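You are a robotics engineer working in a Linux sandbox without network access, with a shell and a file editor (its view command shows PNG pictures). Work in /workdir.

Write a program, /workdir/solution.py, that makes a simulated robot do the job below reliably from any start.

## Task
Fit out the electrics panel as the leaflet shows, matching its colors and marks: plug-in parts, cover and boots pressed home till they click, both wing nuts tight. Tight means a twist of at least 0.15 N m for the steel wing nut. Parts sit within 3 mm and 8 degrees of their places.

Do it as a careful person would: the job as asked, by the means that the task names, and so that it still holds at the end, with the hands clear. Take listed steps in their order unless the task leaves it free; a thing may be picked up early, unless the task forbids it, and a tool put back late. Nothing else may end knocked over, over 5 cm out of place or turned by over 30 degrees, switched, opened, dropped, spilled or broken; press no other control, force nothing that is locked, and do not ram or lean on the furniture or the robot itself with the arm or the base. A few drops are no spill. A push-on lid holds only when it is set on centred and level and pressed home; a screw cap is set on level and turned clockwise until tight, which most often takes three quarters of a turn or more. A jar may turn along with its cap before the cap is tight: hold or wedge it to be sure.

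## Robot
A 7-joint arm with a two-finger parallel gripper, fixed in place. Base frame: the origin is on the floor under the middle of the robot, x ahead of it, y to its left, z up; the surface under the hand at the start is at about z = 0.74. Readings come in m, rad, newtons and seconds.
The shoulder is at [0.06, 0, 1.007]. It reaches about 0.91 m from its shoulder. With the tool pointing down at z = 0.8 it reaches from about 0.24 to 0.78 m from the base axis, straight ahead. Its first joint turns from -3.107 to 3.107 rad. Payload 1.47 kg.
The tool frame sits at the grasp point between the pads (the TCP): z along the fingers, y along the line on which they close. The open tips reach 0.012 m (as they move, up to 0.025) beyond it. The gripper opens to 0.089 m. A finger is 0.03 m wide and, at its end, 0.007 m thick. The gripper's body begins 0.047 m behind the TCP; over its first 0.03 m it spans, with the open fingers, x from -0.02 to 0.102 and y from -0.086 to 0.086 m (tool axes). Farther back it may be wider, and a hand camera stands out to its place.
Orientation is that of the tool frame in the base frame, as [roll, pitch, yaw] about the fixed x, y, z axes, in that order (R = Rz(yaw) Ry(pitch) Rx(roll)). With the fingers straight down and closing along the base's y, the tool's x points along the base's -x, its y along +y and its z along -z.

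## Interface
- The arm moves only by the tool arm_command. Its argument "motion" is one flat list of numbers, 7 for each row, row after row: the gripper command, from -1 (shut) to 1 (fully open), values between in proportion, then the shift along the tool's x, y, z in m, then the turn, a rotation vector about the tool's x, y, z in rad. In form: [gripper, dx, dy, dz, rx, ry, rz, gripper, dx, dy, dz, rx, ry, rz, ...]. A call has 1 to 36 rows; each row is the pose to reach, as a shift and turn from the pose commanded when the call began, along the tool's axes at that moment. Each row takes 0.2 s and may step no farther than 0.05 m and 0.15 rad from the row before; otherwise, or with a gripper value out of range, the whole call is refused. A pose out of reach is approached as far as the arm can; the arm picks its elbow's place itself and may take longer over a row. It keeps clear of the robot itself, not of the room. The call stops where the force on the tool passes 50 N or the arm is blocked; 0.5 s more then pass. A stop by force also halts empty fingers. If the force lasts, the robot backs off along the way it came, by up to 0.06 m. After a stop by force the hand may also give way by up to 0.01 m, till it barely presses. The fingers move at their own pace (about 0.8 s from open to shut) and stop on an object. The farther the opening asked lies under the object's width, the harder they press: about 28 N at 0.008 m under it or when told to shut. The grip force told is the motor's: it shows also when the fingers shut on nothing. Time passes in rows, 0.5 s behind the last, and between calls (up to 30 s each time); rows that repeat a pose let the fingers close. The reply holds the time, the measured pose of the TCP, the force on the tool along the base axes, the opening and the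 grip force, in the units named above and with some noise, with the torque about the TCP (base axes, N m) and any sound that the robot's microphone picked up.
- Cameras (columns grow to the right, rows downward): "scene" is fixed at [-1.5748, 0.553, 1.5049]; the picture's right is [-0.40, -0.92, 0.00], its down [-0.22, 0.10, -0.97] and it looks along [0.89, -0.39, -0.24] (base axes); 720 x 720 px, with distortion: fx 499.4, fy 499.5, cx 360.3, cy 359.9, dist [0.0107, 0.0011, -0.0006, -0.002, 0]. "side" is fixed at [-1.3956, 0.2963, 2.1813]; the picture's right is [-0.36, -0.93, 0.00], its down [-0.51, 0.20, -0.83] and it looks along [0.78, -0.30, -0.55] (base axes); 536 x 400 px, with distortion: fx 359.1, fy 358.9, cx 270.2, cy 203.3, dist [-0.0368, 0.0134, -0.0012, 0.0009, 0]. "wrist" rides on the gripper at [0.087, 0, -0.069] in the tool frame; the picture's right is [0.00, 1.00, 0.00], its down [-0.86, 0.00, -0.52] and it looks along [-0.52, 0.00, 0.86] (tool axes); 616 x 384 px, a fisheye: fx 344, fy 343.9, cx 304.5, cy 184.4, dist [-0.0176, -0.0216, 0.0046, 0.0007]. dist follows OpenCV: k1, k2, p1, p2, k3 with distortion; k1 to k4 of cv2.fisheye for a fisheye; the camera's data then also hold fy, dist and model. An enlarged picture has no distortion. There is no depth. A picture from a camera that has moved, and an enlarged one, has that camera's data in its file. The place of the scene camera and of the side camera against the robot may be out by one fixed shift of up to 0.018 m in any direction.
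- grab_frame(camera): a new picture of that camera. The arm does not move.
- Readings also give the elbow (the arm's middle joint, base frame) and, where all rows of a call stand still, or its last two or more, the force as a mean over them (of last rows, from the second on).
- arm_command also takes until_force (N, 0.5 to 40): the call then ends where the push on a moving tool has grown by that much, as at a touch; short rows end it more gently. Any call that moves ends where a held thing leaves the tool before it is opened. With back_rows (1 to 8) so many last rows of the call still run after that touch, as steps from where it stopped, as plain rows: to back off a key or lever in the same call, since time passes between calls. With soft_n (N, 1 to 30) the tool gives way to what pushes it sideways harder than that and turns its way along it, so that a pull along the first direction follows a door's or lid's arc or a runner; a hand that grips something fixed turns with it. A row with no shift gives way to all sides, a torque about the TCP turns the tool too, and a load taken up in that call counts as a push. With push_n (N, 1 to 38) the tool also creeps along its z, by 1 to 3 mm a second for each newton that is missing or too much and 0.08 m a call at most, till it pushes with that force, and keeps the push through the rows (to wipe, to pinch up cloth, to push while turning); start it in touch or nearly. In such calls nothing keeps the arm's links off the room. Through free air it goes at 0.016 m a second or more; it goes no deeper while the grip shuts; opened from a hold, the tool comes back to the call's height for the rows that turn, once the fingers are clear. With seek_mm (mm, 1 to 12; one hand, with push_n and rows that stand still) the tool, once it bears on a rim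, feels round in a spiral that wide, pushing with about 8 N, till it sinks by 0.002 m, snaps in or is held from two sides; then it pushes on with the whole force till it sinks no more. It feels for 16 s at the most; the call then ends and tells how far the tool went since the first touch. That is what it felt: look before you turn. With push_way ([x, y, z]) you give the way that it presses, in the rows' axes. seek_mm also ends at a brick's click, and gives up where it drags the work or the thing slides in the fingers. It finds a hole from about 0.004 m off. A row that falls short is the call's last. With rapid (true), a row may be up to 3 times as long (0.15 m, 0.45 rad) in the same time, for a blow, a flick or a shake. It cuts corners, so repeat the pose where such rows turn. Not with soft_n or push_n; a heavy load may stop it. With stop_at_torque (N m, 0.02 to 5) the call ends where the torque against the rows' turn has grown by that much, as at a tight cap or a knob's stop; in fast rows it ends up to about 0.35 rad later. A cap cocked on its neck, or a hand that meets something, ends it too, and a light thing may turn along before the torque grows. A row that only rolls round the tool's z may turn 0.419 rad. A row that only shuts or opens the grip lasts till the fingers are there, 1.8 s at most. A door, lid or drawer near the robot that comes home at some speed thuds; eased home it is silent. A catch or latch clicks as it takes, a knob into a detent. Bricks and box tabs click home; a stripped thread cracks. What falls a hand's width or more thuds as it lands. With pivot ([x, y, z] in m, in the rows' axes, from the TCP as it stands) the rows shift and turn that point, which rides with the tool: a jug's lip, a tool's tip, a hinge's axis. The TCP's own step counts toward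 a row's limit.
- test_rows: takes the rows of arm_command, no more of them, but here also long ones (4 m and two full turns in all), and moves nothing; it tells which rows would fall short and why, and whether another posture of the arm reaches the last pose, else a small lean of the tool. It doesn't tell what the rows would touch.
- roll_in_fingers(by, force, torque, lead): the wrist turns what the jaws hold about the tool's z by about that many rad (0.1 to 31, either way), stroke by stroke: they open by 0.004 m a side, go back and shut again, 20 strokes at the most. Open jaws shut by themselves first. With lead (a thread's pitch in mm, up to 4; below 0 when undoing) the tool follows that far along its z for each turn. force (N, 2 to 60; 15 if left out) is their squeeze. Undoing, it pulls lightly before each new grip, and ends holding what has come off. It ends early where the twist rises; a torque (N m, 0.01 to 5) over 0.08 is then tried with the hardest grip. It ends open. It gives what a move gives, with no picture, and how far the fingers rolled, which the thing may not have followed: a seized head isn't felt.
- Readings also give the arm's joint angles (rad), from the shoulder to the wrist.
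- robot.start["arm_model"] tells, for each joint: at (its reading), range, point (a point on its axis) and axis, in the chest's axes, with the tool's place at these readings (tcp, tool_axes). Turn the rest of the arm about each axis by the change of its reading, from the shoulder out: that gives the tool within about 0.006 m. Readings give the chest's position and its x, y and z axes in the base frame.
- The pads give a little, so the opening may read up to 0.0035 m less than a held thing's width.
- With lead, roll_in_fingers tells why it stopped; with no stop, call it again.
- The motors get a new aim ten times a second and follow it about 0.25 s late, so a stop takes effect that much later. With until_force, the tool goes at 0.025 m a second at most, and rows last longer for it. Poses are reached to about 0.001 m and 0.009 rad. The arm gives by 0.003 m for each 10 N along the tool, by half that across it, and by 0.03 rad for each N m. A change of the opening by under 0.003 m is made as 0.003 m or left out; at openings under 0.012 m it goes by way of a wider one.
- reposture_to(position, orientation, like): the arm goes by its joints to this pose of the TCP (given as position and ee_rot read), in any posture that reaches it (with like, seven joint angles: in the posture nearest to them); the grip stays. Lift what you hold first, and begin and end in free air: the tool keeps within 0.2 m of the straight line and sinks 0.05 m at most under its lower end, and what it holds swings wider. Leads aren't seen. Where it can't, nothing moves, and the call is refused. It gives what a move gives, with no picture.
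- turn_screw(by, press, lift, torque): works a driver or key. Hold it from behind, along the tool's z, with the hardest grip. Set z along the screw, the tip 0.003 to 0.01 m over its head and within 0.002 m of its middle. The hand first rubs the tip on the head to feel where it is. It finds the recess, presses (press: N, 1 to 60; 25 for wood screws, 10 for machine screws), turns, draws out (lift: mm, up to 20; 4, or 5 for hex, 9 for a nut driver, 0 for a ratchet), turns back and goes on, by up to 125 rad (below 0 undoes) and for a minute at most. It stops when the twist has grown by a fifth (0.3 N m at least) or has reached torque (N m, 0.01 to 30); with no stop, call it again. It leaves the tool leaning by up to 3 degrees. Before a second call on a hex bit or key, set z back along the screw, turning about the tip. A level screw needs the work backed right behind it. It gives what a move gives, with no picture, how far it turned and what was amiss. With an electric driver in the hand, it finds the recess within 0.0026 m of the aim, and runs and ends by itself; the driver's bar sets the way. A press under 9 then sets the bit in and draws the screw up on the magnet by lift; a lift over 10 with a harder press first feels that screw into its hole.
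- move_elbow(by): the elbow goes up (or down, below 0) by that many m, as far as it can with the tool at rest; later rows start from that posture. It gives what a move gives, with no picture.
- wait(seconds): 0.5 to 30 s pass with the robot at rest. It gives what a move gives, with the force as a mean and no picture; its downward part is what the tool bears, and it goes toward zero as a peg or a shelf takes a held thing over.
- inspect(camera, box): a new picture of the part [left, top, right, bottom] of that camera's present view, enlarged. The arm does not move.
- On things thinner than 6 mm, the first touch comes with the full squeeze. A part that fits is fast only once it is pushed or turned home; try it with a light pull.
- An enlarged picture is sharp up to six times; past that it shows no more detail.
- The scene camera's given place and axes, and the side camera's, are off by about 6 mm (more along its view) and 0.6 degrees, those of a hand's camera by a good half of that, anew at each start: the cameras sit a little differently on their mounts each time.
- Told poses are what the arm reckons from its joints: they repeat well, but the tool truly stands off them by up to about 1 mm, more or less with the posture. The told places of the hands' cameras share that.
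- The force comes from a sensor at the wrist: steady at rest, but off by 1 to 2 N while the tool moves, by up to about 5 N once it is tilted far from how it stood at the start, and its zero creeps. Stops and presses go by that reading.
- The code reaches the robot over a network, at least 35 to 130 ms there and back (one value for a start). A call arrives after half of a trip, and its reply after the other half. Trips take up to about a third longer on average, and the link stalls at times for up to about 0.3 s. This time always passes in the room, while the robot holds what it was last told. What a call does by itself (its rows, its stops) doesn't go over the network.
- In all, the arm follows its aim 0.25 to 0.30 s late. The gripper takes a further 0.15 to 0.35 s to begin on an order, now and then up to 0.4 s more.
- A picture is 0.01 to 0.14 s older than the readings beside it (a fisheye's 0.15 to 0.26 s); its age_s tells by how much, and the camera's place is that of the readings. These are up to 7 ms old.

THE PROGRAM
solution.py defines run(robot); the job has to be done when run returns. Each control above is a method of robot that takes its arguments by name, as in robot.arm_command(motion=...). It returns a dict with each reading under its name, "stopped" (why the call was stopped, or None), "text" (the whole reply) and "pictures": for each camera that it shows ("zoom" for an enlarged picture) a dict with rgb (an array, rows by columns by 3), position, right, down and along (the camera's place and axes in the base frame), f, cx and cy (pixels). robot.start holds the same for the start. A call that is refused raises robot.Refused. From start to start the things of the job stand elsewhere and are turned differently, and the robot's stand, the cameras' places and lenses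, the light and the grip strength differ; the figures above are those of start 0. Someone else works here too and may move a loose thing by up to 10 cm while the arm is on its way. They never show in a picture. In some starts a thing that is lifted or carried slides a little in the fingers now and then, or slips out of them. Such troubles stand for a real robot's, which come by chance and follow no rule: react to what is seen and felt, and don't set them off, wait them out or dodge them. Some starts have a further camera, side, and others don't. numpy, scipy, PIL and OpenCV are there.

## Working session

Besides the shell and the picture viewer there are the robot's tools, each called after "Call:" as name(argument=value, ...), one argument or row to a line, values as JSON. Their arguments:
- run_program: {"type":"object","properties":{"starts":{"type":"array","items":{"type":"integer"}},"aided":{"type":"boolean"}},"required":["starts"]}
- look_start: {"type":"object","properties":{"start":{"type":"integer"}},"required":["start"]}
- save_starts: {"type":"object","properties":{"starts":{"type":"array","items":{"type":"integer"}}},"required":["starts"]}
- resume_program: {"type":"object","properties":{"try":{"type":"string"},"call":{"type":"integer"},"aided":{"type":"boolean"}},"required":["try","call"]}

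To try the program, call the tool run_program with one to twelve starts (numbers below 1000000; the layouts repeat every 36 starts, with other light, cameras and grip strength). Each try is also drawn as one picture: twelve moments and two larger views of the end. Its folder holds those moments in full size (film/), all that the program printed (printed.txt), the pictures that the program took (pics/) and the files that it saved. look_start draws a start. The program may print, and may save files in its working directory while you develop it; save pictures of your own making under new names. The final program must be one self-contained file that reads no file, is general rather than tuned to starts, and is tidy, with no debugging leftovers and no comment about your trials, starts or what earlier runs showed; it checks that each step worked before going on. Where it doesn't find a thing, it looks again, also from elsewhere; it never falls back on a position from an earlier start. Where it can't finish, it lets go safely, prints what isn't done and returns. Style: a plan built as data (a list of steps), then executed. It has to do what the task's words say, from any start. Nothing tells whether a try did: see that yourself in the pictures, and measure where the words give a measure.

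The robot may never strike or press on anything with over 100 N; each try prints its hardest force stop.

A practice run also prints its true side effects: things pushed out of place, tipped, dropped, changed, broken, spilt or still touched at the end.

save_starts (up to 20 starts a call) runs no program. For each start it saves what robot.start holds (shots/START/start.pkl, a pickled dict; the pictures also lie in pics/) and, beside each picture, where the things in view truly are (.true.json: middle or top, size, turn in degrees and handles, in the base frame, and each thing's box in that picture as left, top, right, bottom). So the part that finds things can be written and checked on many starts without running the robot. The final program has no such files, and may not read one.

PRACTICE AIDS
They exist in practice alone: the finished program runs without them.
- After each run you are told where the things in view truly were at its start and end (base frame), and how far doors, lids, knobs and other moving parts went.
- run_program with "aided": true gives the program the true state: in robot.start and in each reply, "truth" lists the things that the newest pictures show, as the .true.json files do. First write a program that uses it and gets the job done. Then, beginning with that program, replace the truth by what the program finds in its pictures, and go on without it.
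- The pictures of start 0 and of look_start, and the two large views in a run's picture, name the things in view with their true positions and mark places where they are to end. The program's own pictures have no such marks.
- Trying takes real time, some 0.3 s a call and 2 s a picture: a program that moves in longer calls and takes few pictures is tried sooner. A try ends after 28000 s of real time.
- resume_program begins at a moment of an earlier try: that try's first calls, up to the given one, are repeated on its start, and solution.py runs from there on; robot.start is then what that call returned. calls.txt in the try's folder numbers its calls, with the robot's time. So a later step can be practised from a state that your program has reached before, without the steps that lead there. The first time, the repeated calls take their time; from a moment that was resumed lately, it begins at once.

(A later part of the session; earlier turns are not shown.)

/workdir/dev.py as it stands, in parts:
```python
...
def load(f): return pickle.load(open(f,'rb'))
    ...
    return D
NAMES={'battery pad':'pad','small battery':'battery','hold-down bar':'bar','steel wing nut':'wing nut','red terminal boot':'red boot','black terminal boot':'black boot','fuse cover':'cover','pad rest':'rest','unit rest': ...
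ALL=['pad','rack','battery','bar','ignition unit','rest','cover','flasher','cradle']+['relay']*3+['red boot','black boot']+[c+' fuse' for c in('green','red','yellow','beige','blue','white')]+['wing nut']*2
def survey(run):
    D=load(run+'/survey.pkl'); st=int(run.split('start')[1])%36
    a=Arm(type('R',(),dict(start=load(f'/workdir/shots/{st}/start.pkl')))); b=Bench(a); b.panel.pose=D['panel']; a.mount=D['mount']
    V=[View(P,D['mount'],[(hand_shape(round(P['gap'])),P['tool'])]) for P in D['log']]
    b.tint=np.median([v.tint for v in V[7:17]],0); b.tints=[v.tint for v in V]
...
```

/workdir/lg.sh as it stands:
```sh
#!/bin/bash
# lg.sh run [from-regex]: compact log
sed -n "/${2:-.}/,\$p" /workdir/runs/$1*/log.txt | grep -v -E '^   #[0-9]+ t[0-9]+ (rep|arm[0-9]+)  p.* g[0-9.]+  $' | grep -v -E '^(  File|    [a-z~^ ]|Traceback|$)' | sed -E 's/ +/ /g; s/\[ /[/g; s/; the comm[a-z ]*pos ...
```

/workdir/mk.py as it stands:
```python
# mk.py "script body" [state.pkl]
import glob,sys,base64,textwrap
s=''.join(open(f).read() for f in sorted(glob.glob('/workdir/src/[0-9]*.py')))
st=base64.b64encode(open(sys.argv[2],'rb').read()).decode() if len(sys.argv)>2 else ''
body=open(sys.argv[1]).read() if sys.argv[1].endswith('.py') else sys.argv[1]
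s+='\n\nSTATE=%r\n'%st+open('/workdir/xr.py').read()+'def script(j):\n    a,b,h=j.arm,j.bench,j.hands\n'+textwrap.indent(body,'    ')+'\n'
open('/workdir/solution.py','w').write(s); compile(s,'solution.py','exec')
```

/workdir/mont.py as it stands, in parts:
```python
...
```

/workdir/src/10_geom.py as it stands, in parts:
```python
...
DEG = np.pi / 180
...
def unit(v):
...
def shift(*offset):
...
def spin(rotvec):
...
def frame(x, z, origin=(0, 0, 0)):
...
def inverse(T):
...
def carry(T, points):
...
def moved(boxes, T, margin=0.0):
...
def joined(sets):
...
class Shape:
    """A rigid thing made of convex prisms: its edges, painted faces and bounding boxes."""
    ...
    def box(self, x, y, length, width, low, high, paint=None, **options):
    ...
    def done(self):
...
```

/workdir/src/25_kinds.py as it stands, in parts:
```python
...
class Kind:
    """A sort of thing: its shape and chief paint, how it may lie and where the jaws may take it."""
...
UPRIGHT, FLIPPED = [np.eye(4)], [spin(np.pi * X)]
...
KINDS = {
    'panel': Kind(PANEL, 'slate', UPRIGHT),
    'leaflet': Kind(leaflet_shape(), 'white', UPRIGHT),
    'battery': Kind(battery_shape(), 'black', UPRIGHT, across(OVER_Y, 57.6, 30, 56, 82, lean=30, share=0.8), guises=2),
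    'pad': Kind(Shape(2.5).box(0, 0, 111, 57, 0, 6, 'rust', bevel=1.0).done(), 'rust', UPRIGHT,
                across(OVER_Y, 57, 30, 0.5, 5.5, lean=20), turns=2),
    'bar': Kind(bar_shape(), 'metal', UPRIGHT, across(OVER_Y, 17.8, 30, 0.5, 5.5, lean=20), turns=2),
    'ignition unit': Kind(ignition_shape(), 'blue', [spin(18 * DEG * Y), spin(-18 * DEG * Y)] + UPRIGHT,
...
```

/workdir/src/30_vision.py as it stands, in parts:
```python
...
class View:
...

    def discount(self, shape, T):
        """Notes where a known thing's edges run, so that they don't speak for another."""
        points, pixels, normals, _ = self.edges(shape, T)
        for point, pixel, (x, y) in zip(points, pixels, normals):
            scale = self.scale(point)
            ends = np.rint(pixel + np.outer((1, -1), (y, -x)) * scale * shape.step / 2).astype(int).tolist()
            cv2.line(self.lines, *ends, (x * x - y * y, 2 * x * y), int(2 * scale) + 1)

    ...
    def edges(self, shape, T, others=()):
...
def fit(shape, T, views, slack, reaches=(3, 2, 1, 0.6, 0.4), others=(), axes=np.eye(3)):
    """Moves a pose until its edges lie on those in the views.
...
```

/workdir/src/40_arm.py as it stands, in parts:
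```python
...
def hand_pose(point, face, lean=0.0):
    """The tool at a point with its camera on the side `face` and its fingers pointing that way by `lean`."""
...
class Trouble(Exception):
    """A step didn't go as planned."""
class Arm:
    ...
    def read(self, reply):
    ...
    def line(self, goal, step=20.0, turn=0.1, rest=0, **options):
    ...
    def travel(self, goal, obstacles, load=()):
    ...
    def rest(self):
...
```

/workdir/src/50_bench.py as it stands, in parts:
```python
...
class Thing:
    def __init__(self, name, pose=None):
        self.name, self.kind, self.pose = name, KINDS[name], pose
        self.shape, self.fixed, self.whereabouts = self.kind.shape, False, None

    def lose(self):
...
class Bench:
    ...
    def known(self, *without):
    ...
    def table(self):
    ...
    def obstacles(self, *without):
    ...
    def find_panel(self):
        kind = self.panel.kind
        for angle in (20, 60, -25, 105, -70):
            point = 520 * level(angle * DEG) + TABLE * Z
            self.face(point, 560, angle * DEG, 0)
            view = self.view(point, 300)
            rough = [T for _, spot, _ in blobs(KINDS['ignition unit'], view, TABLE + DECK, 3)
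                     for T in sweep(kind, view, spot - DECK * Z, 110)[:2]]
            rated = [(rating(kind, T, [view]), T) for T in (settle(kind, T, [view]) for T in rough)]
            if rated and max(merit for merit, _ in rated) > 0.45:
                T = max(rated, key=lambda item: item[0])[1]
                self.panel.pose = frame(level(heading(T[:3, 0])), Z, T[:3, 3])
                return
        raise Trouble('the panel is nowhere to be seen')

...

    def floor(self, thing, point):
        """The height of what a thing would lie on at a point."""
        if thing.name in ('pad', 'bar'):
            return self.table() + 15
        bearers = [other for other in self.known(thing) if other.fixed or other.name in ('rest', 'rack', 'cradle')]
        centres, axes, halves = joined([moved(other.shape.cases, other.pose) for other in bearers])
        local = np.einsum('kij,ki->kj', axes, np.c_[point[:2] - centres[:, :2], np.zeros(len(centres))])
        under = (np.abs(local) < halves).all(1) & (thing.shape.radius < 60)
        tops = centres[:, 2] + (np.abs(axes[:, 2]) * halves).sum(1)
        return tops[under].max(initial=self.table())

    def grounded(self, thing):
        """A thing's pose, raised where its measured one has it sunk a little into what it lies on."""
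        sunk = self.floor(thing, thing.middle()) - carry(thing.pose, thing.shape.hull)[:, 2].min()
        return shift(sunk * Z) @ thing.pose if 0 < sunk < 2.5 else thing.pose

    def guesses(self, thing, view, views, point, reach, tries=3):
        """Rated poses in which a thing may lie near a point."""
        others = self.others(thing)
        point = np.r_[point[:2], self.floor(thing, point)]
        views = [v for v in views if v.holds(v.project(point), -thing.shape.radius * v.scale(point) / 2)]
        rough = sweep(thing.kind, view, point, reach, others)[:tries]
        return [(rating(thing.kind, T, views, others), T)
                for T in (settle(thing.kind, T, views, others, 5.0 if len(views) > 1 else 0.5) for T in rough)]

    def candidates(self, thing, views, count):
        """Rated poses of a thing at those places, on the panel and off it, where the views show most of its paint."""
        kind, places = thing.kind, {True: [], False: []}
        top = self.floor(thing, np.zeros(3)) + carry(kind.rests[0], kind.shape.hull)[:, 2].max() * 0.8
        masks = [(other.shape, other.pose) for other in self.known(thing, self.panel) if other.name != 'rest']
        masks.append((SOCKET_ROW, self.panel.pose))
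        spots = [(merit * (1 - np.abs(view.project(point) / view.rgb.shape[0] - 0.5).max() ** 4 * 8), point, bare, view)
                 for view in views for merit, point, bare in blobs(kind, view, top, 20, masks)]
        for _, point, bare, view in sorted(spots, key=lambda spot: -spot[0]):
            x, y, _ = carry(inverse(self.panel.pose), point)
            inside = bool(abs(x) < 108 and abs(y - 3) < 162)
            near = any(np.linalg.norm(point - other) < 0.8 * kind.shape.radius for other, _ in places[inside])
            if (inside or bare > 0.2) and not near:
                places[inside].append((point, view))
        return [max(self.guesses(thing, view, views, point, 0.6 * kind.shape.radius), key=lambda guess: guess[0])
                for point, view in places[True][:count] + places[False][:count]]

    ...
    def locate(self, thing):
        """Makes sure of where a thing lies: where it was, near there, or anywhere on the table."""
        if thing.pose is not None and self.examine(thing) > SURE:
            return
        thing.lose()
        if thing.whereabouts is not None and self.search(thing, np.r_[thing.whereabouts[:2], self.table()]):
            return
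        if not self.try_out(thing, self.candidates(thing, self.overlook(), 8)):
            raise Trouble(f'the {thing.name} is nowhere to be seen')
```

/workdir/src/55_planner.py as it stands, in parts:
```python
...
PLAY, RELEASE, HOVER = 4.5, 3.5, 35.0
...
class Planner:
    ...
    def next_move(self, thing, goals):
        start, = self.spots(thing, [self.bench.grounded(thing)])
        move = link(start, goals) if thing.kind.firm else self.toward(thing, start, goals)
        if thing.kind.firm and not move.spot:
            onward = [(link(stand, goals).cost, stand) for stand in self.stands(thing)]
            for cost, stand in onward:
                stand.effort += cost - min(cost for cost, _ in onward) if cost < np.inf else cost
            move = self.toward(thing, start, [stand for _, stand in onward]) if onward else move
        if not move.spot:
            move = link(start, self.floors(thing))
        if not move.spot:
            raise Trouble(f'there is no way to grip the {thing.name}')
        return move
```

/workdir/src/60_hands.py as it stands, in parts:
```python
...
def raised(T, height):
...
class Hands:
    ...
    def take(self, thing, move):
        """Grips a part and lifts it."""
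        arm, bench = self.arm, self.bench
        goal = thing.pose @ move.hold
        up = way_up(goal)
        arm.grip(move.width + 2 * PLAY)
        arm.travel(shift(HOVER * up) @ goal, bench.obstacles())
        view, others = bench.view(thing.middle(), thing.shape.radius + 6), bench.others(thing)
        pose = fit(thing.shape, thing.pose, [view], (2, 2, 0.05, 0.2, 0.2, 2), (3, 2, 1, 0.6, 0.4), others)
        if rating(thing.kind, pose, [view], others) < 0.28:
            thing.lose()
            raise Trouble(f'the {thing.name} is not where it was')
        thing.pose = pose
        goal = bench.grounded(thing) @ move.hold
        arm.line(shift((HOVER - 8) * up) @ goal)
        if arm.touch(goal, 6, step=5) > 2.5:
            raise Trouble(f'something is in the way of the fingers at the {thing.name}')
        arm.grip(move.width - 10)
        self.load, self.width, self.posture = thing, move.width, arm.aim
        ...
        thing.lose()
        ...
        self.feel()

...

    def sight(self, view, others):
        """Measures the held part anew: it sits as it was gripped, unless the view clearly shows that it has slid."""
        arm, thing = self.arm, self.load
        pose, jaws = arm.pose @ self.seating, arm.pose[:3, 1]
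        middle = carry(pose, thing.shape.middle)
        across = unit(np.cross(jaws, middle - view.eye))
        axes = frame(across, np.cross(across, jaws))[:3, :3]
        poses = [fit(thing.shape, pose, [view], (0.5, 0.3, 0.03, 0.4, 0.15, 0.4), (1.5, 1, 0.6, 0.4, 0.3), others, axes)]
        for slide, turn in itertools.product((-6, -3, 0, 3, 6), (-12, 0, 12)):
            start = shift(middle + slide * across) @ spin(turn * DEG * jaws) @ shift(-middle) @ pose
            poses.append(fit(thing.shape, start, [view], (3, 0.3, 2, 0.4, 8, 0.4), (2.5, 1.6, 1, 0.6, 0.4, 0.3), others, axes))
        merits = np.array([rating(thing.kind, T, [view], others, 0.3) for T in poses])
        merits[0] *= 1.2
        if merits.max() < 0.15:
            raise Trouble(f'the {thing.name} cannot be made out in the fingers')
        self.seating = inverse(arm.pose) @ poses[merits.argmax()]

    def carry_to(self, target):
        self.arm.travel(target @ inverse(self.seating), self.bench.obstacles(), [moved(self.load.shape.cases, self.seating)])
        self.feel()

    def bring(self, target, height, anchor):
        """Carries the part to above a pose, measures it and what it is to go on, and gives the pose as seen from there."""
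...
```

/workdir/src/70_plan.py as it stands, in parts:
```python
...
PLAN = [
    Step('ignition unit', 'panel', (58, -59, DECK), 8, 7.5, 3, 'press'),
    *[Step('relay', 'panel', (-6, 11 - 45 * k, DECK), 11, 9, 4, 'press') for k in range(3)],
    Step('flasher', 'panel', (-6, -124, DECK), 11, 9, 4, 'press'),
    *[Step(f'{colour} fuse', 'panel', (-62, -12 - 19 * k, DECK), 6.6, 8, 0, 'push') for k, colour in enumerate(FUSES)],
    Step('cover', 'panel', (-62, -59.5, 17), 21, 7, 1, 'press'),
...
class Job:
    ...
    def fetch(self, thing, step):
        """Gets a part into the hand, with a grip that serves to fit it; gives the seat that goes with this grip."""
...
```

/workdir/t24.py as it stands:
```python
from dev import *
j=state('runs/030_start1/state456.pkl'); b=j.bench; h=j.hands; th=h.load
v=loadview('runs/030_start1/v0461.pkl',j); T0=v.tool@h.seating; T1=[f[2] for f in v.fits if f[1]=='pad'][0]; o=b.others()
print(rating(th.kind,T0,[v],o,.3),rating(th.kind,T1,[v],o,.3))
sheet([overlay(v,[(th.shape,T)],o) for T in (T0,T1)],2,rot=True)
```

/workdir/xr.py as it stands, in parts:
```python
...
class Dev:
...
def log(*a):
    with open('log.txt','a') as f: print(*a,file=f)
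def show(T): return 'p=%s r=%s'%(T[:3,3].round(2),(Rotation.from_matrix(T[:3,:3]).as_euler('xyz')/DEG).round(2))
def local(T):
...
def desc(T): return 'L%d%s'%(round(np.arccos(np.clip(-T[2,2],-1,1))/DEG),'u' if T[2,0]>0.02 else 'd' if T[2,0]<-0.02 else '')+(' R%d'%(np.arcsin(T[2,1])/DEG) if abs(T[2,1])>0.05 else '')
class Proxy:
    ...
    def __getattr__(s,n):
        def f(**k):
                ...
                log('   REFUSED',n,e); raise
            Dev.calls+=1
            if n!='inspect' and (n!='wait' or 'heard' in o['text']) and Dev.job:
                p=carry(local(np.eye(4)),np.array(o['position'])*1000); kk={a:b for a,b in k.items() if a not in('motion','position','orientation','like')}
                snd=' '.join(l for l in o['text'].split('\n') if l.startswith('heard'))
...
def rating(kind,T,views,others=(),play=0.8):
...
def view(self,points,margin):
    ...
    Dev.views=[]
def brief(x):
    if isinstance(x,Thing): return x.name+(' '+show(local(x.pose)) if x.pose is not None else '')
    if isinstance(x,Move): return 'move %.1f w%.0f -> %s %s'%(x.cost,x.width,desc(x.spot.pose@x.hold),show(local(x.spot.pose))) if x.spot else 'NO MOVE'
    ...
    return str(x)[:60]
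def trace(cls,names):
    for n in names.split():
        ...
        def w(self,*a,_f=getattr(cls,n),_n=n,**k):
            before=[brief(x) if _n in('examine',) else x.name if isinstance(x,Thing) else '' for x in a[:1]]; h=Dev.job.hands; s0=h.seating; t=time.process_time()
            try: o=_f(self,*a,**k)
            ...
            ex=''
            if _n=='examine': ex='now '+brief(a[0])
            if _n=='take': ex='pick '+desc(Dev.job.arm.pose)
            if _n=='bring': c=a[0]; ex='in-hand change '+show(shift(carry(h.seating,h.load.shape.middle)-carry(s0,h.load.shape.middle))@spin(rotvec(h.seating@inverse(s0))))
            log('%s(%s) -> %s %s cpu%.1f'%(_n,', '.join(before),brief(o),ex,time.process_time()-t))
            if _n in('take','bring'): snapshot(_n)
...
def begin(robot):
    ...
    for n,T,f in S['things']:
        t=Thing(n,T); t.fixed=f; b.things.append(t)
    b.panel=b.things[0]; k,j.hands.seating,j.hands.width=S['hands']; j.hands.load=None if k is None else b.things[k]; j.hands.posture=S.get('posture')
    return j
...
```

View /workdir/m.png

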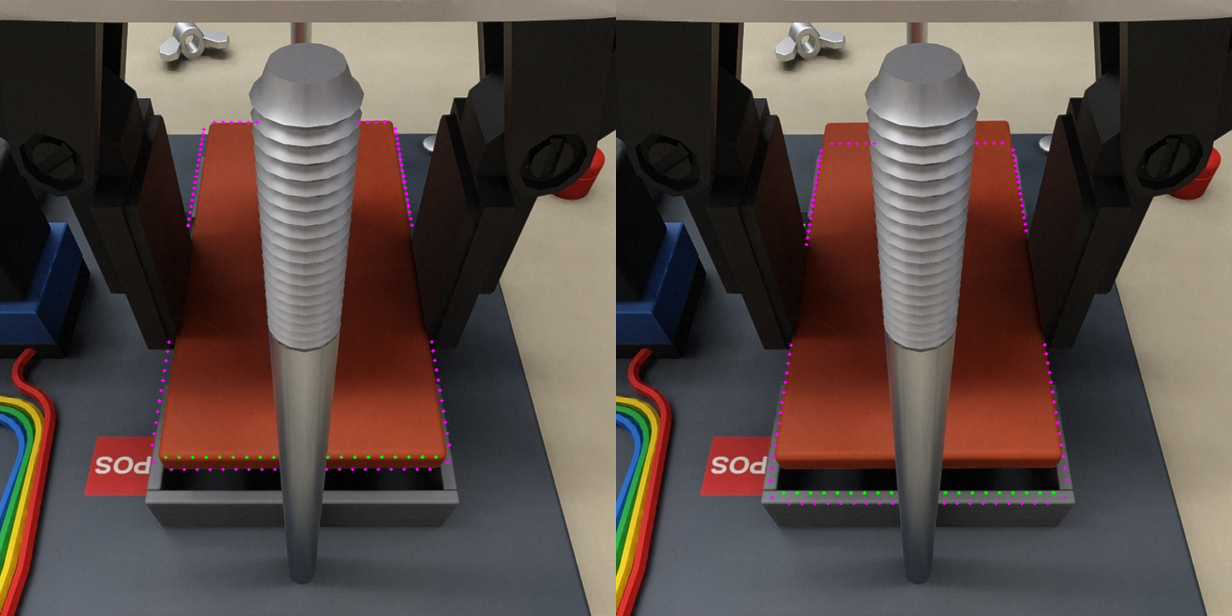

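```bash
cd /workdir && python3 - <<'E'
s=open('src/25_kinds.py').read()
s=s.replace("""    'bar': Kind(""","""    'squeezed pad': Kind(Shape(2.5).box(0, 0, 111, 55.2, 0, 6, 'rust', bevel=1.0).done(), 'rust', UPRIGHT),
    'bar': Kind(""")
open('src/25_kinds.py','w').write(s)
s=open('src/30_vision.py').read()
s=s.replace('''    def discount(self, shape, T):''','''    def discount(self, shape, T, others=()):''').replace("points, pixels, normals, _ = self.edges(shape, T)\n        for point, pixel","points, pixels, normals, _ = self.edges(shape, T, others)\n        for point, pixel")
s=s.replace("(x * x - y * y, 2 * x * y), int(2 * scale) + 1)","(x * x - y * y, 2 * x * y), int(min(2 * scale, 4 + scale)) + 1)")
open('src/30_vision.py','w').write(s)
s=open('src/60_hands.py').read()
old=s[s.index("    def sight("):s.index("    def carry_to")]
new='''    def sight(self, view, others):
        """Measures the held part anew: it sits as it was gripped, unless the view clearly shows that it has slid."""
        arm, kind = self.arm, KINDS.get(f'squeezed {self.load.name}', self.load.kind)
        pose, jaws = arm.pose @ self.seating, arm.pose[:3, 1]
        middle = carry(pose, kind.shape.middle)
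        for shape, T in others:
            if np.linalg.norm(carry(T, shape.middle) - middle) < shape.radius + 120:
                view.discount(shape, T, [(kind.shape, pose), *[other for other in others if other[1] is not T]])
        across = unit(np.cross(jaws, middle - view.eye))
        axes = frame(across, np.cross(across, jaws))[:3, :3]
        poses = [fit(kind.shape, pose, [view], (0.5, 0.3, 0.03, 0.4, 0.15, 0.4), (1.5, 1, 0.6, 0.4, 0.3), others, axes)]
        for slide, turn in itertools.product((-6, -3, 0, 3, 6), (-12, 0, 12)):
            start = shift(middle + slide * across) @ spin(turn * DEG * jaws) @ shift(-middle) @ pose
            poses.append(fit(kind.shape, start, [view], (3, 0.3, 2, 0.4, 8, 0.4), (2.5, 1.6, 1, 0.6, 0.4, 0.3), others, axes))
        merits = np.array([rating(kind, T, [view], others, 0.2) for T in poses])
        merits[0] *= 1.2
        if merits.max() < 0.15:
            raise Trouble(f'the {self.load.name} cannot be made out in the fingers')
        self.seating, self.merits = inverse(arm.pose) @ poses[merits.argmax()], merits

'''
s=s.replace(old,new); open('src/60_hands.py','w').write(s)
s=open('xr.py').read()
s=s.replace("            log('%s(%s) -> %s %s cpu","            if _n=='bring': ex+=' kept %.2f slid %.2f '%(h.merits[0]/1.2,h.merits[1:].max())+true(h.load,Dev.job.arm.pose@h.seating)\n            if _n=='examine': ex+=' '+true(a[0],a[0].pose)\n            log('%s(%s) -> %s %s cpu")
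s=s.replace("def trace(cls,names):","""NAMES={'battery pad':'pad','small battery':'battery','hold-down bar':'bar','steel wing nut':'wing nut','red terminal boot':'red boot','black terminal boot':'black boot','fuse cover':'cover','pad rest':'rest','unit rest':'cradle','fuse strip':'rack'}
def true(thing,T):
    m=carry(T,thing.shape.middle); c=[t for t in getattr(Dev,'truth',None) or () if NAMES.get(t['name'],t['name'])==thing.name]
    if not c: return ''
    t=min(c,key=lambda t:np.linalg.norm(np.array(t['centre'])*1000-m)); return 'TRUE%s tilt%s'%((np.array(t['centre'])*1000-m).round(1),t['tilt'])
def trace(cls,names):""")
s=s.replace("            Dev.calls+=1\n","            Dev.calls+=1\n            if n=='inspect': Dev.truth=o.get('truth')\n")
s=s.replace("def brief(x):\n    if isinstance(x,Thing): return x.name+(' '+show(local(x.pose)) if x.pose is not None else '')","def brief(x):\n    if isinstance(x,Thing): return x.name+(' '+show(local(x.pose)) if x.pose is not None else '')")
s=s.replace("before=[brief(x) if _n in('examine',) else x.name if isinstance(x,Thing) else '' for x in a[:1]];","before=[x.name if isinstance(x,Thing) else '' for x in a[:1]];").replace("ex='now '+brief(a[0])","ex=show(local(a[0].pose))")
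s=s.replace("def show(T): return 'p=%s r=%s'%(T[:3,3].round(2),(Rotation.from_matrix(T[:3,:3]).as_euler('xyz')/DEG).round(2))","def show(T): return 'p%s r%s'%(T[:3,3].round(1),(Rotation.from_matrix(T[:3,:3]).as_euler('xyz')/DEG).round(1))")
open('xr.py','w').write(s)
E
cat >> t24.py <<'E'
j.arm.pose=v.tool; s0=h.seating; h.sight(v,o); print(h.merits, show(inverse(s0)@h.seating))
E
python3 t24.py; python3 mk.py "b.named('rest').pose=frame(level(heading(b.named('rest').pose[:3,0])),Z,b.named('rest').pose[:3,3]); steps(j,[12,13,14])" runs/026_start1/state442.pkl
```

```text
0.49451049076741777 0.7076798026430559
[0.56 0.12 0.46 0.16 0.41 0.48 0.23 0.4  0.51 0.4  0.35 0.38 0.43 0.3  0.38 0.47] p=[-0.07  0.23  0.07] r=[ 0.14 -0.01 -0.06]
```

Call:
resume_program(
  try="026_start1",
  call=442,
  aided=true,
)

```text
start 1: the program ran to its end; ended at 758 s after 98 calls; force stops 0; side effects: none; picture: runs/031_start1/film.png
truly, at the start (base frame, m): battery pad middle [0.507, 0.358, 0.758], turned -92.0 degrees; small battery middle [0.563, 0.208, 0.786], turned -113.0 degrees; hold-down bar middle [0.504, 0.292, 0.758], turned -92.0 degrees; steel wing nut middle [0.309, 0.287, 0.746], turned 128.0 degrees; red terminal boot middle [0.396, 0.163, 0.747], turned 134.0 degrees; steel wing nut middle [0.299, 0.011, 0.746], turned 117.0 degrees; black terminal boot middle [0.33, 0.398, 0.747], turned -21.0 degrees; beige fuse middle [0.634, -0.175, 0.743], turned 16.0 degrees; red fuse middle [0.481, -0.365, 0.743], turned 152.0 degrees; blue fuse middle [0.423, -0.449, 0.743], turned -61.0 degrees; yellow fuse middle [0.29, -0.052, 0.743], turned 4.0 degrees; white fuse middle [0.374, -0.133, 0.749], turned -142.0 degrees; green fuse middle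 [0.504, -0.165, 0.749], turned -115.0 degrees; relay middle [0.398, -0.276, 0.754], turned 54.0 degrees; relay middle [0.573, -0.24, 0.754], turned -140.0 degrees; relay middle [0.371, -0.514, 0.754], turned 125.0 degrees
truly, at the end (base frame, m): battery pad middle [0.471, 0.063, 0.749], turned -90.0 degrees; small battery middle [0.471, 0.062, 0.798], turned -90.0 degrees; hold-down bar middle [0.471, 0.063, 0.84], turned 90.0 degrees; steel wing nut middle [0.309, 0.287, 0.746], turned 128.0 degrees; red terminal boot middle [0.396, 0.163, 0.747], turned 134.0 degrees; steel wing nut middle [0.299, 0.011, 0.746], turned 117.0 degrees; black terminal boot middle [0.33, 0.398, 0.747], turned -21.0 degrees; yellow fuse middle [0.29, -0.052, 0.743], turned 4.0 degrees; white fuse middle [0.374, -0.133, 0.749], turned -142.0 degrees; green fuse middle [0.409, -0.045, 0.769], turned -90.0 degrees; relay middle [0.464, -0.022, 0.773], turned -90.0 degrees; relay middle [0.464, -0.067, 0.773], turned -90.0 degrees; relay middle [0.464, -0.112, 0.773], turned -90.0 degrees; flasher middle [0.464, -0.157, 0.776], turned -88.0 degrees; ignition unit middle [0.528, -0.092, 0.772], turned -90.0 degrees; fuse cover middle [0.408, -0.092, 0.77], turned -90.0 degrees
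```

```bash
cd /workdir && ./lg.sh 031 . 200 | tail -60;  ls runs/031*/*.jpg | sed 's/.*\///' | tr '\n' ' '
```

```text
examine(pad) -> 0.89 p[36.3 390.9 14.4] r[0. 0. -2.5] TRUE[-0.7 -0.1 0.7] tilt0 cpu0.3
next_move(pad) -> move 0.9 w57 -> L0 p[0. 95. 13.] r[0. 0. 0.] cpu0.1
 #454 t643 arm6 {'until_force': 6} p[46.4 390.7 36.2] F[-0.1 0.2 0. ] M[-0.02 -0.01 0.02] g66.4 
take(pad) -> None pick L0 cpu0.1
bring() -> p[0.1 94.9 6.2] r[0.1 -0. -0.1] in-hand change p[0.1 -0.1 0.1] r[0. 0. -0.] kept 0.50 slid 0.53 TRUE[-0.6 0.5 0.8] tilt0 cpu0.7
 #464 t658 arm5 {'until_force': 8} p[11.3 95. 36. ] F[0.1 0.1 -0.4] M[0. 0.01 0.01] g55.2 
lower() -> 7.43 cpu0.0
examine(pad) -> 0.87 p[0.7 95.3 5.1] r[0. 0. -0.2] TRUE[-0.6 0.5 0.8] tilt0 cpu0.3
=== snapshot 472 after step 12 pad t 667 real 41
examine(battery) -> 0.66 p[92.5 240.5 -1.2] r[0. 0. -23.4] TRUE[-0.6 0.4 0.7] tilt0 cpu0.4
next_move(battery) -> move 0.2 w58 -> L0 p[-0. 95. 11.] r[0. 0. 0.] cpu0.1
 #485 t686 arm6 {'until_force': 6} p[90.7 241.6 76.3] F[-0.1 0.4 -0.1] M[-0.06 -0.01 0.01] g67.2 
take(battery) -> None pick L0 cpu0.1
bring() -> p[-0.2 94.8 12. ] r[0. -0. 0.] in-hand change p[-0.2 0.1 -0.1] r[0.2 -0. 0. ] kept 0.48 slid 0.48 TRUE[0.3 0.4 1. ] tilt0 cpu0.8
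 #495 t698 arm6 {'until_force': 8} p[-1.1 94.1 88.9] F[0. 0.2 -5.6] M[-0.03 0. 0.01] g58.0 
lower() -> -0.67 cpu0.0
examine(battery) -> 0.68 p[0.4 94.4 10.9] r[0. 0. -0.] TRUE[-0.3 0.4 0.5] tilt0 cpu0.4
=== snapshot 504 after step 13 battery t 709 real 82
examine(bar) -> 0.87 p[33.2 324.8 13.3] r[0. 0. -2.5] TRUE[-0.5 1.1 1.8] tilt0 cpu0.2
next_move(bar) -> move 0.7 w18 -> L0 p[0. 95. 97.] r[0. 0. 180.] cpu0.1
 #516 t726 arm6 {'until_force': 6} p[31.8 325.8 39.9] F[0. 0.2 0.1] M[-0.02 0. 0.01] g26.9 
take(bar) -> None pick L0 cpu0.1
bring() -> p[0.1 95.8 97. ] r[0. -0. 180.] in-hand change p[-0.3 -0.2 -0.3] r[-0. -0. 0.2] kept 0.75 slid 0.83 TRUE[0.5 -0.3 1.8] tilt0 cpu0.8
 #526 t740 arm8 {'until_force': 8} p[3.5 94.7 136.1] F[0.1 0.2 0.3] M[-0.02 -0.08 0.01] g17.9 row 6: FORCE 
lower() -> 12.56 cpu0.0
 #529 t744 arm8 {'until_force': 8} p[3.9 94.7 136.1] F[0. 0.2 0.2] M[-0.03 -0.05 0.02] g17.9 row 6: FORCE 
lower() -> 12.56 cpu0.0
 #532 t748 arm8 {'until_force': 8} p[0.9 95.4 123.2] F[0.2 0.2 -0.3] M[-0.03 0.03 0.01] g17.9 
lower() -> -0.34 cpu0.0
examine(bar) -> 0.81 p[0.7 95.6 96.2] r[-0. -0. 179.9] TRUE[-0.5 0.1 0.8] tilt0 cpu0.3
=== snapshot 540 after step 14 bar t 757 real 126
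=== snapshot 540 end t 757 real 126
v0445.jpg v0448.jpg v0452.jpg v0461.jpg v0462.jpg v0469.jpg v0472.jpg v0475.jpg v0478.jpg v0483.jpg v0492.jpg v0493.jpg v0501.jpg v0504.jpg v0507.jpg v0510.jpg v0514.jpg v0523.jpg v0524.jpg v0537.jpg v0540.jpg 
```

```bash
cd /workdir; grep -E "^   #(52[2-9]|53[0-2]) " runs/031_start1/log.txt | cut -c1-75
python3 - <<'E'
s=open('src/50_bench.py').read()
old=s[s.index("    def floor("):s.index("    def guesses")]
new='''    def floor(self, thing, point):
        """The height of what a thing would lie on at a point."""
        x, y, _ = carry(inverse(self.panel.pose), point)
        if thing.name in ('pad', 'bar') and not thing.handled:
            return self.table() + 15
        if thing.shape.radius > 60 and not thing.handled:
            return self.table()
        bearers = [other for other in self.known(thing) if other.fixed or other.name in ('rest', 'rack', 'cradle')]
        centres, axes, halves = joined([moved(other.shape.cases, other.pose) for other in bearers])
        local = np.einsum('kij,ki->kj', axes, np.c_[point[:2] - centres[:, :2], np.zeros(len(centres))])
        tops = centres[:, 2] + (np.abs(axes[:, 2]) * halves).sum(1)
        return tops[(np.abs(local) < halves).all(1)].max(initial=self.table())

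    def grounded(self, thing):
        """A thing's pose, set exactly on what it lies on if its measured one is near to that."""
        standing = thing.kind.firm and thing.pose[2, 2] > 0.98
        foot = thing.pose[2, 3] if standing else carry(thing.pose, thing.shape.hull)[:, 2].min()
        sunk = self.floor(thing, thing.middle()) - foot
        return shift(sunk * Z) @ thing.pose if -0.8 < sunk < 2.5 else thing.pose

'''.replace("        x, y, _ = carry(inverse(self.panel.pose), point)\n","")
s=s.replace(old,new)
s=s.replace("self.shape, self.fixed, self.whereabouts = self.kind.shape, False, None","self.shape, self.fixed, self.handled, self.whereabouts = self.kind.shape, False, False, None")
s=s.replace("key=lambda item: item[0])\n        return merit\n","key=lambda item: item[0])\n        thing.pose = self.grounded(thing)\n        return merit\n")
open('src/50_bench.py','w').write(s)
s=open('src/60_hands.py').read()
s=s.replace("""        thing.pose = pose
        goal = bench.grounded(thing) @ move.hold
""","""        thing.pose, goal = pose, pose @ move.hold
""").replace("        thing.lose()\n        arm.line(shift(HOVER * up) @ arm.aim, step=12)","        thing.lose()\n        thing.handled = True\n        arm.line(shift(HOVER * up) @ arm.aim, step=12)")
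open('src/60_hands.py','w').write(s)
s=open('src/55_planner.py').read()
s=s.replace("[self.bench.grounded(thing)]","[thing.pose]")
open('src/55_planner.py','w').write(s)
s=open('xr.py').read()
s=s.replace("t=Thing(n,T); t.fixed=f;","t=Thing(n,T); t.fixed=t.handled=f;")
open('xr.py','w').write(s)
E
cat > e1.py <<'E'
rng=np.random.default_rng(0); P=b.panel.pose
for k in range(10):
    T=hand_pose(carry(P,(rng.uniform(-70,70),rng.uniform(-130,0),150)),rng.uniform(-3,3),rng.choice([0,0,60,-30])*DEG)
    try: a.travel(T,b.obstacles())
    except Trouble: continue
    out=[]
    for dz,st in ((0,0),(-6,20),(-4,1.5),(-4,1.5),(-4,1.5),(-4,1.5)):
        if dz: a.line(raised(a.aim,dz),step=st)
        else: a.rest()
        out.append((a.pose[:3,3]-a.aim[:3,3]).round(1))
    log('LAG',desc(T),*out)
th=[t for t in b.things if t.name=='wing nut'][0]; b.locate(th)
seat=j.fetch(th,PLAN[15]); h.bring(seat,17,b.panel)
E
python3 mk.py e1.py runs/031_start1/state540.pkl
```

```text
   #525 t738 arm1  p[  1.5  96.  140.9] F[ 0.1  0.4 -0.2] M[-0.05  0.01  0.
   #526 t740 arm8 {'until_force': 8} p[  3.5  94.7 136.1] F[0.1 0.2 0.3] M[
   #527 t741 arm1  p[  2.6  94.8 144.4] F[-0.2  0.4 -0.4] M[-0.05 -0.02  0.
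   #528 t742 arm1  p[  3.5  96.  140.2] F[ 0.1  0.2 -0.5] M[-0.02  0.02  0.
   #529 t744 arm8 {'until_force': 8} p[  3.9  94.7 136.1] F[0.  0.2 0.2] M[
   #530 t744 arm1  p[  3.6  94.7 144.6] F[ 0.1  0.2 -0.3] M[-0.03  0.02  0.
   #531 t745 arm1  p[  0.9  95.7 140.6] F[ 0.1  0.2 -0.4] M[-0.03  0.02  0.
   #532 t748 arm8 {'until_force': 8} p[  0.9  95.4 123.2] F[ 0.2  0.2 -0.3]
```

Call:
resume_program(
  try="031_start1",
  call=540,
  aided=true,
)

```text
start 1: the program ran to its end; ended at 968 s after 138 calls; force stops 0; side effects: panel nut1 is still touched; picture: runs/032_start1/film.png
truly, at the start (base frame, m): battery pad middle [0.507, 0.358, 0.758], turned -92.0 degrees; small battery middle [0.563, 0.208, 0.786], turned -113.0 degrees; hold-down bar middle [0.504, 0.292, 0.758], turned -92.0 degrees; steel wing nut middle [0.309, 0.287, 0.746], turned 128.0 degrees; red terminal boot middle [0.396, 0.163, 0.747], turned 134.0 degrees; steel wing nut middle [0.299, 0.011, 0.746], turned 117.0 degrees; black terminal boot middle [0.33, 0.398, 0.747], turned -21.0 degrees; beige fuse middle [0.634, -0.175, 0.743], turned 16.0 degrees; red fuse middle [0.481, -0.365, 0.743], turned 152.0 degrees; blue fuse middle [0.423, -0.449, 0.743], turned -61.0 degrees; yellow fuse middle [0.29, -0.052, 0.743], turned 4.0 degrees; white fuse middle [0.374, -0.133, 0.749], turned -142.0 degrees; green fuse middle [0.504, -0.165, 0.749], turned -115.0 degrees; relay middle [0.398, -0.276, 0.754], turned 54.0 degrees; relay middle [0.573, -0.24, 0.754], turned -140.0 degrees; relay middle [0.371, -0.514, 0.754], turned 125.0 degrees
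truly, at the end (base frame, m): battery pad middle [0.471, 0.063, 0.749], turned -90.0 degrees; small battery middle [0.471, 0.062, 0.798], turned -90.0 degrees; hold-down bar middle [0.471, 0.063, 0.84], turned 90.0 degrees; steel wing nut middle [0.309, 0.287, 0.746], turned 128.0 degrees; red terminal boot middle [0.396, 0.163, 0.747], turned 134.0 degrees; steel wing nut middle [0.541, 0.063, 0.869], turned 0.0 degrees; black terminal boot middle [0.33, 0.398, 0.747], turned -21.0 degrees; beige fuse middle [0.634, -0.175, 0.743], turned 16.0 degrees; red fuse middle [0.481, -0.365, 0.743], turned 152.0 degrees; blue fuse middle [0.423, -0.449, 0.743], turned -61.0 degrees; yellow fuse middle [0.29, -0.052, 0.743], turned 4.0 degrees; white fuse middle [0.374, -0.133, 0.749], turned -142.0 degrees; green fuse middle [0.409, -0.045, 0.769], turned -90.0 degrees; relay middle [0.464, -0.022, 0.773], turned -90.0 degrees; relay middle [0.464, -0.067, 0.773], turned -90.0 degrees; relay middle [0.464, -0.112, 0.773], turned -90.0 degrees
```

```bash
cd /workdir && ./lg.sh 032 . 200 | tail -60;  ls runs/032*/*.jpg | sed 's/.*\///' | tr '\n' ' '
```

```text
LAG L0 [0.5 0.1 0.8] [0.3 0.1 -0.1] [0.3 0.3 0.9] [0.2 0.1 0.5] [0.5 0.1 -0.1] [0.6 0.3 0.8]
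LAG L0 [0.3 -0.4 0.6] [0. -0.3 0.2] [0.1 -0.3 1. ] [0.4 -0.3 0.9] [0.3 -0.4 0.5] [0.3 -0.1 0.3]
LAG L0 [0.2 0.2 0.4] [0. 0.2 0.5] [0.3 0.1 -0.3] [0. 0.1 0.5] [-0.1 0.3 0.3] [0. 0.2 0.9]
LAG L30d [0.6 -0.1 0.8] [-0.4 -0.2 -0.1] [0.5 -0.5 0.5] [0.4 -0.2 0.8] [0.4 -0.5 0.4] [0.4 -0.2 0.4]
LAG L0 [0.4 -0.5 0.5] [-0.1 0.2 0.5] [0.1 -0.3 0.9] [0.3 -0.8 0.7] [0.4 -0.4 0.2] [0.3 0.2 0.1]
LAG L60u [0. 0.2 0.9] [0.4 0. 0.2] [0.5 0.4 0.4] [0.3 0.2 0.9] [0.6 0.2 0.3] [0.4 0.3 0.9]
LAG L0 [0.3 -0.1 0.4] [0.3 -0.1 0.1] [0.4 -0.3 0.9] [0.4 -0.1 0.4] [0.5 -0.3 0.2] [0. -0.2 0.6]
 REFUSED reposture_to it found no way there; nothing moved
 REFUSED reposture_to it found no way there; nothing moved
 REFUSED reposture_to it found no way there; nothing moved
LAG L60u [0.1 0.2 0.1] [-0. 0.1 -1. ] [0.1 0.1 -0.2] [0.1 0.1 -0.5] [-0.1 0.2 -0.1] [-0.1 0.2 -0.5]
LAG L0 [-0.1 -0.4 -0.4] [0.3 -0.2 -0.6] [0.3 -0.6 -0.4] [0.3 -0.6 -0.6] [0.2 -0.2 -1. ] [0.1 -0.3 -0.3]
examine(wing nut) -> 0.64 p[-179.1 40.1 6.8] r[90.7 0.9 116.5] TRUE[-0.2 -0.4 -0.6] tilt90 cpu0.4
next_move(wing nut) -> move 0.1 w34 -> L0 p[-6. -25.6 56.6] r[90. 0. 0.] cpu1.0
 #619 t890 arm6 {'until_force': 6} p[-168. 46.3 26.8] F[0.1 0.4 0.3] M[-0.07 0.01 0.01] g43.1 
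take(wing nut) -> None pick L1 cpu0.1
bring() -> p[-6.1 -25.8 56.6] r[90. -0. 0.] in-hand change p[0.2 0.2 0.1] r[0. -0. -0.] kept 0.58 slid 0.59 TRUE[-0.6 -0.4 -0.3] tilt89 cpu0.7
 #628 t904 arm4 {'until_force': 3} p[-5.5 -40.8 77.9] F[-0.1 0.3 0.7] M[-0.04 0.04 0.01] g33.9 row 4: FORCE 
lower() -> 0.59 cpu0.0
examine(wing nut) -> 0.71 p[-4.2 -26.7 56.9] r[91.8 15.9 -0.3] TRUE[-0.3 -0.1 0.2] tilt90 cpu0.3
next_move(wing nut) -> move 3.0 w34 -> L20d p[-6. -34. 50.1] r[0. 0. -90.] cpu0.3
 #643 t926 arm6 {'until_force': 6} p[-0.2 -54.7 71.6] F[-0.2 0. 0.6] M[-0.08 -0.01 -0.02] g42.8 
take(wing nut) -> None pick L73u R-15 cpu0.1
bring() -> p[-6. -34.2 50.1] r[0. 0. -90.] in-hand change p[0.1 -0.1 0.1] r[0. 0. -0.] kept 0.50 slid 0.52 TRUE[0.4 -0. 0.8] tilt2 cpu0.7
 #653 t940 arm5 {'until_force': 3} p[10.4 -34.1 78.7] F[0.2 0.1 0.3] M[-0.01 0.01 0.01] g33.9 row 5: FORCE 
lower() -> 0.66 cpu0.0
examine(wing nut) -> 0.55 p[-5.1 -34. 50.1] r[-0.3 -0.5 -88.8] TRUE[-0.6 -0.3 1.4] tilt0 cpu0.3
next_move(wing nut) -> move 0.5 w3 -> L0 p[70. 95. 103.] r[0. 0. 0.] cpu0.0
 #667 t959 arm6 {'until_force': 6} p[-4.3 -33.3 84.6] F[-0.2 0.2 2.6] M[-0.01 0.03 0.01] g11.5 
take(wing nut) -> None pick L1 cpu0.1
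bring() -> p[70. 95. 103.1] r[0. 0. -0.2] in-hand change p[-2. -0.2 -1.7] r[-0. -12.2 -0. ] kept 0.43 slid 0.53 TRUE[2.8 0.7 -1. ] tilt1 cpu0.7
=== snapshot 675 end t 968 real 159
v0610.jpg v0613.jpg v0617.jpg v0625.jpg v0626.jpg v0633.jpg v0636.jpg v0641.jpg v0650.jpg v0651.jpg v0658.jpg v0661.jpg v0665.jpg v0674.jpg v0675.jpg 
```

```bash
cd /workdir && cd runs/032_start1 && python3 ../../mont.py /workdir/m.png 3 0.7 v0617.jpg v0641.jpg v0650.jpg v0658.jpg v0665.jpg v0674.jpg; ls state*
```

```text
state621.pkl
state626.pkl
state645.pkl
state651.pkl
state669.pkl
state675.pkl
```

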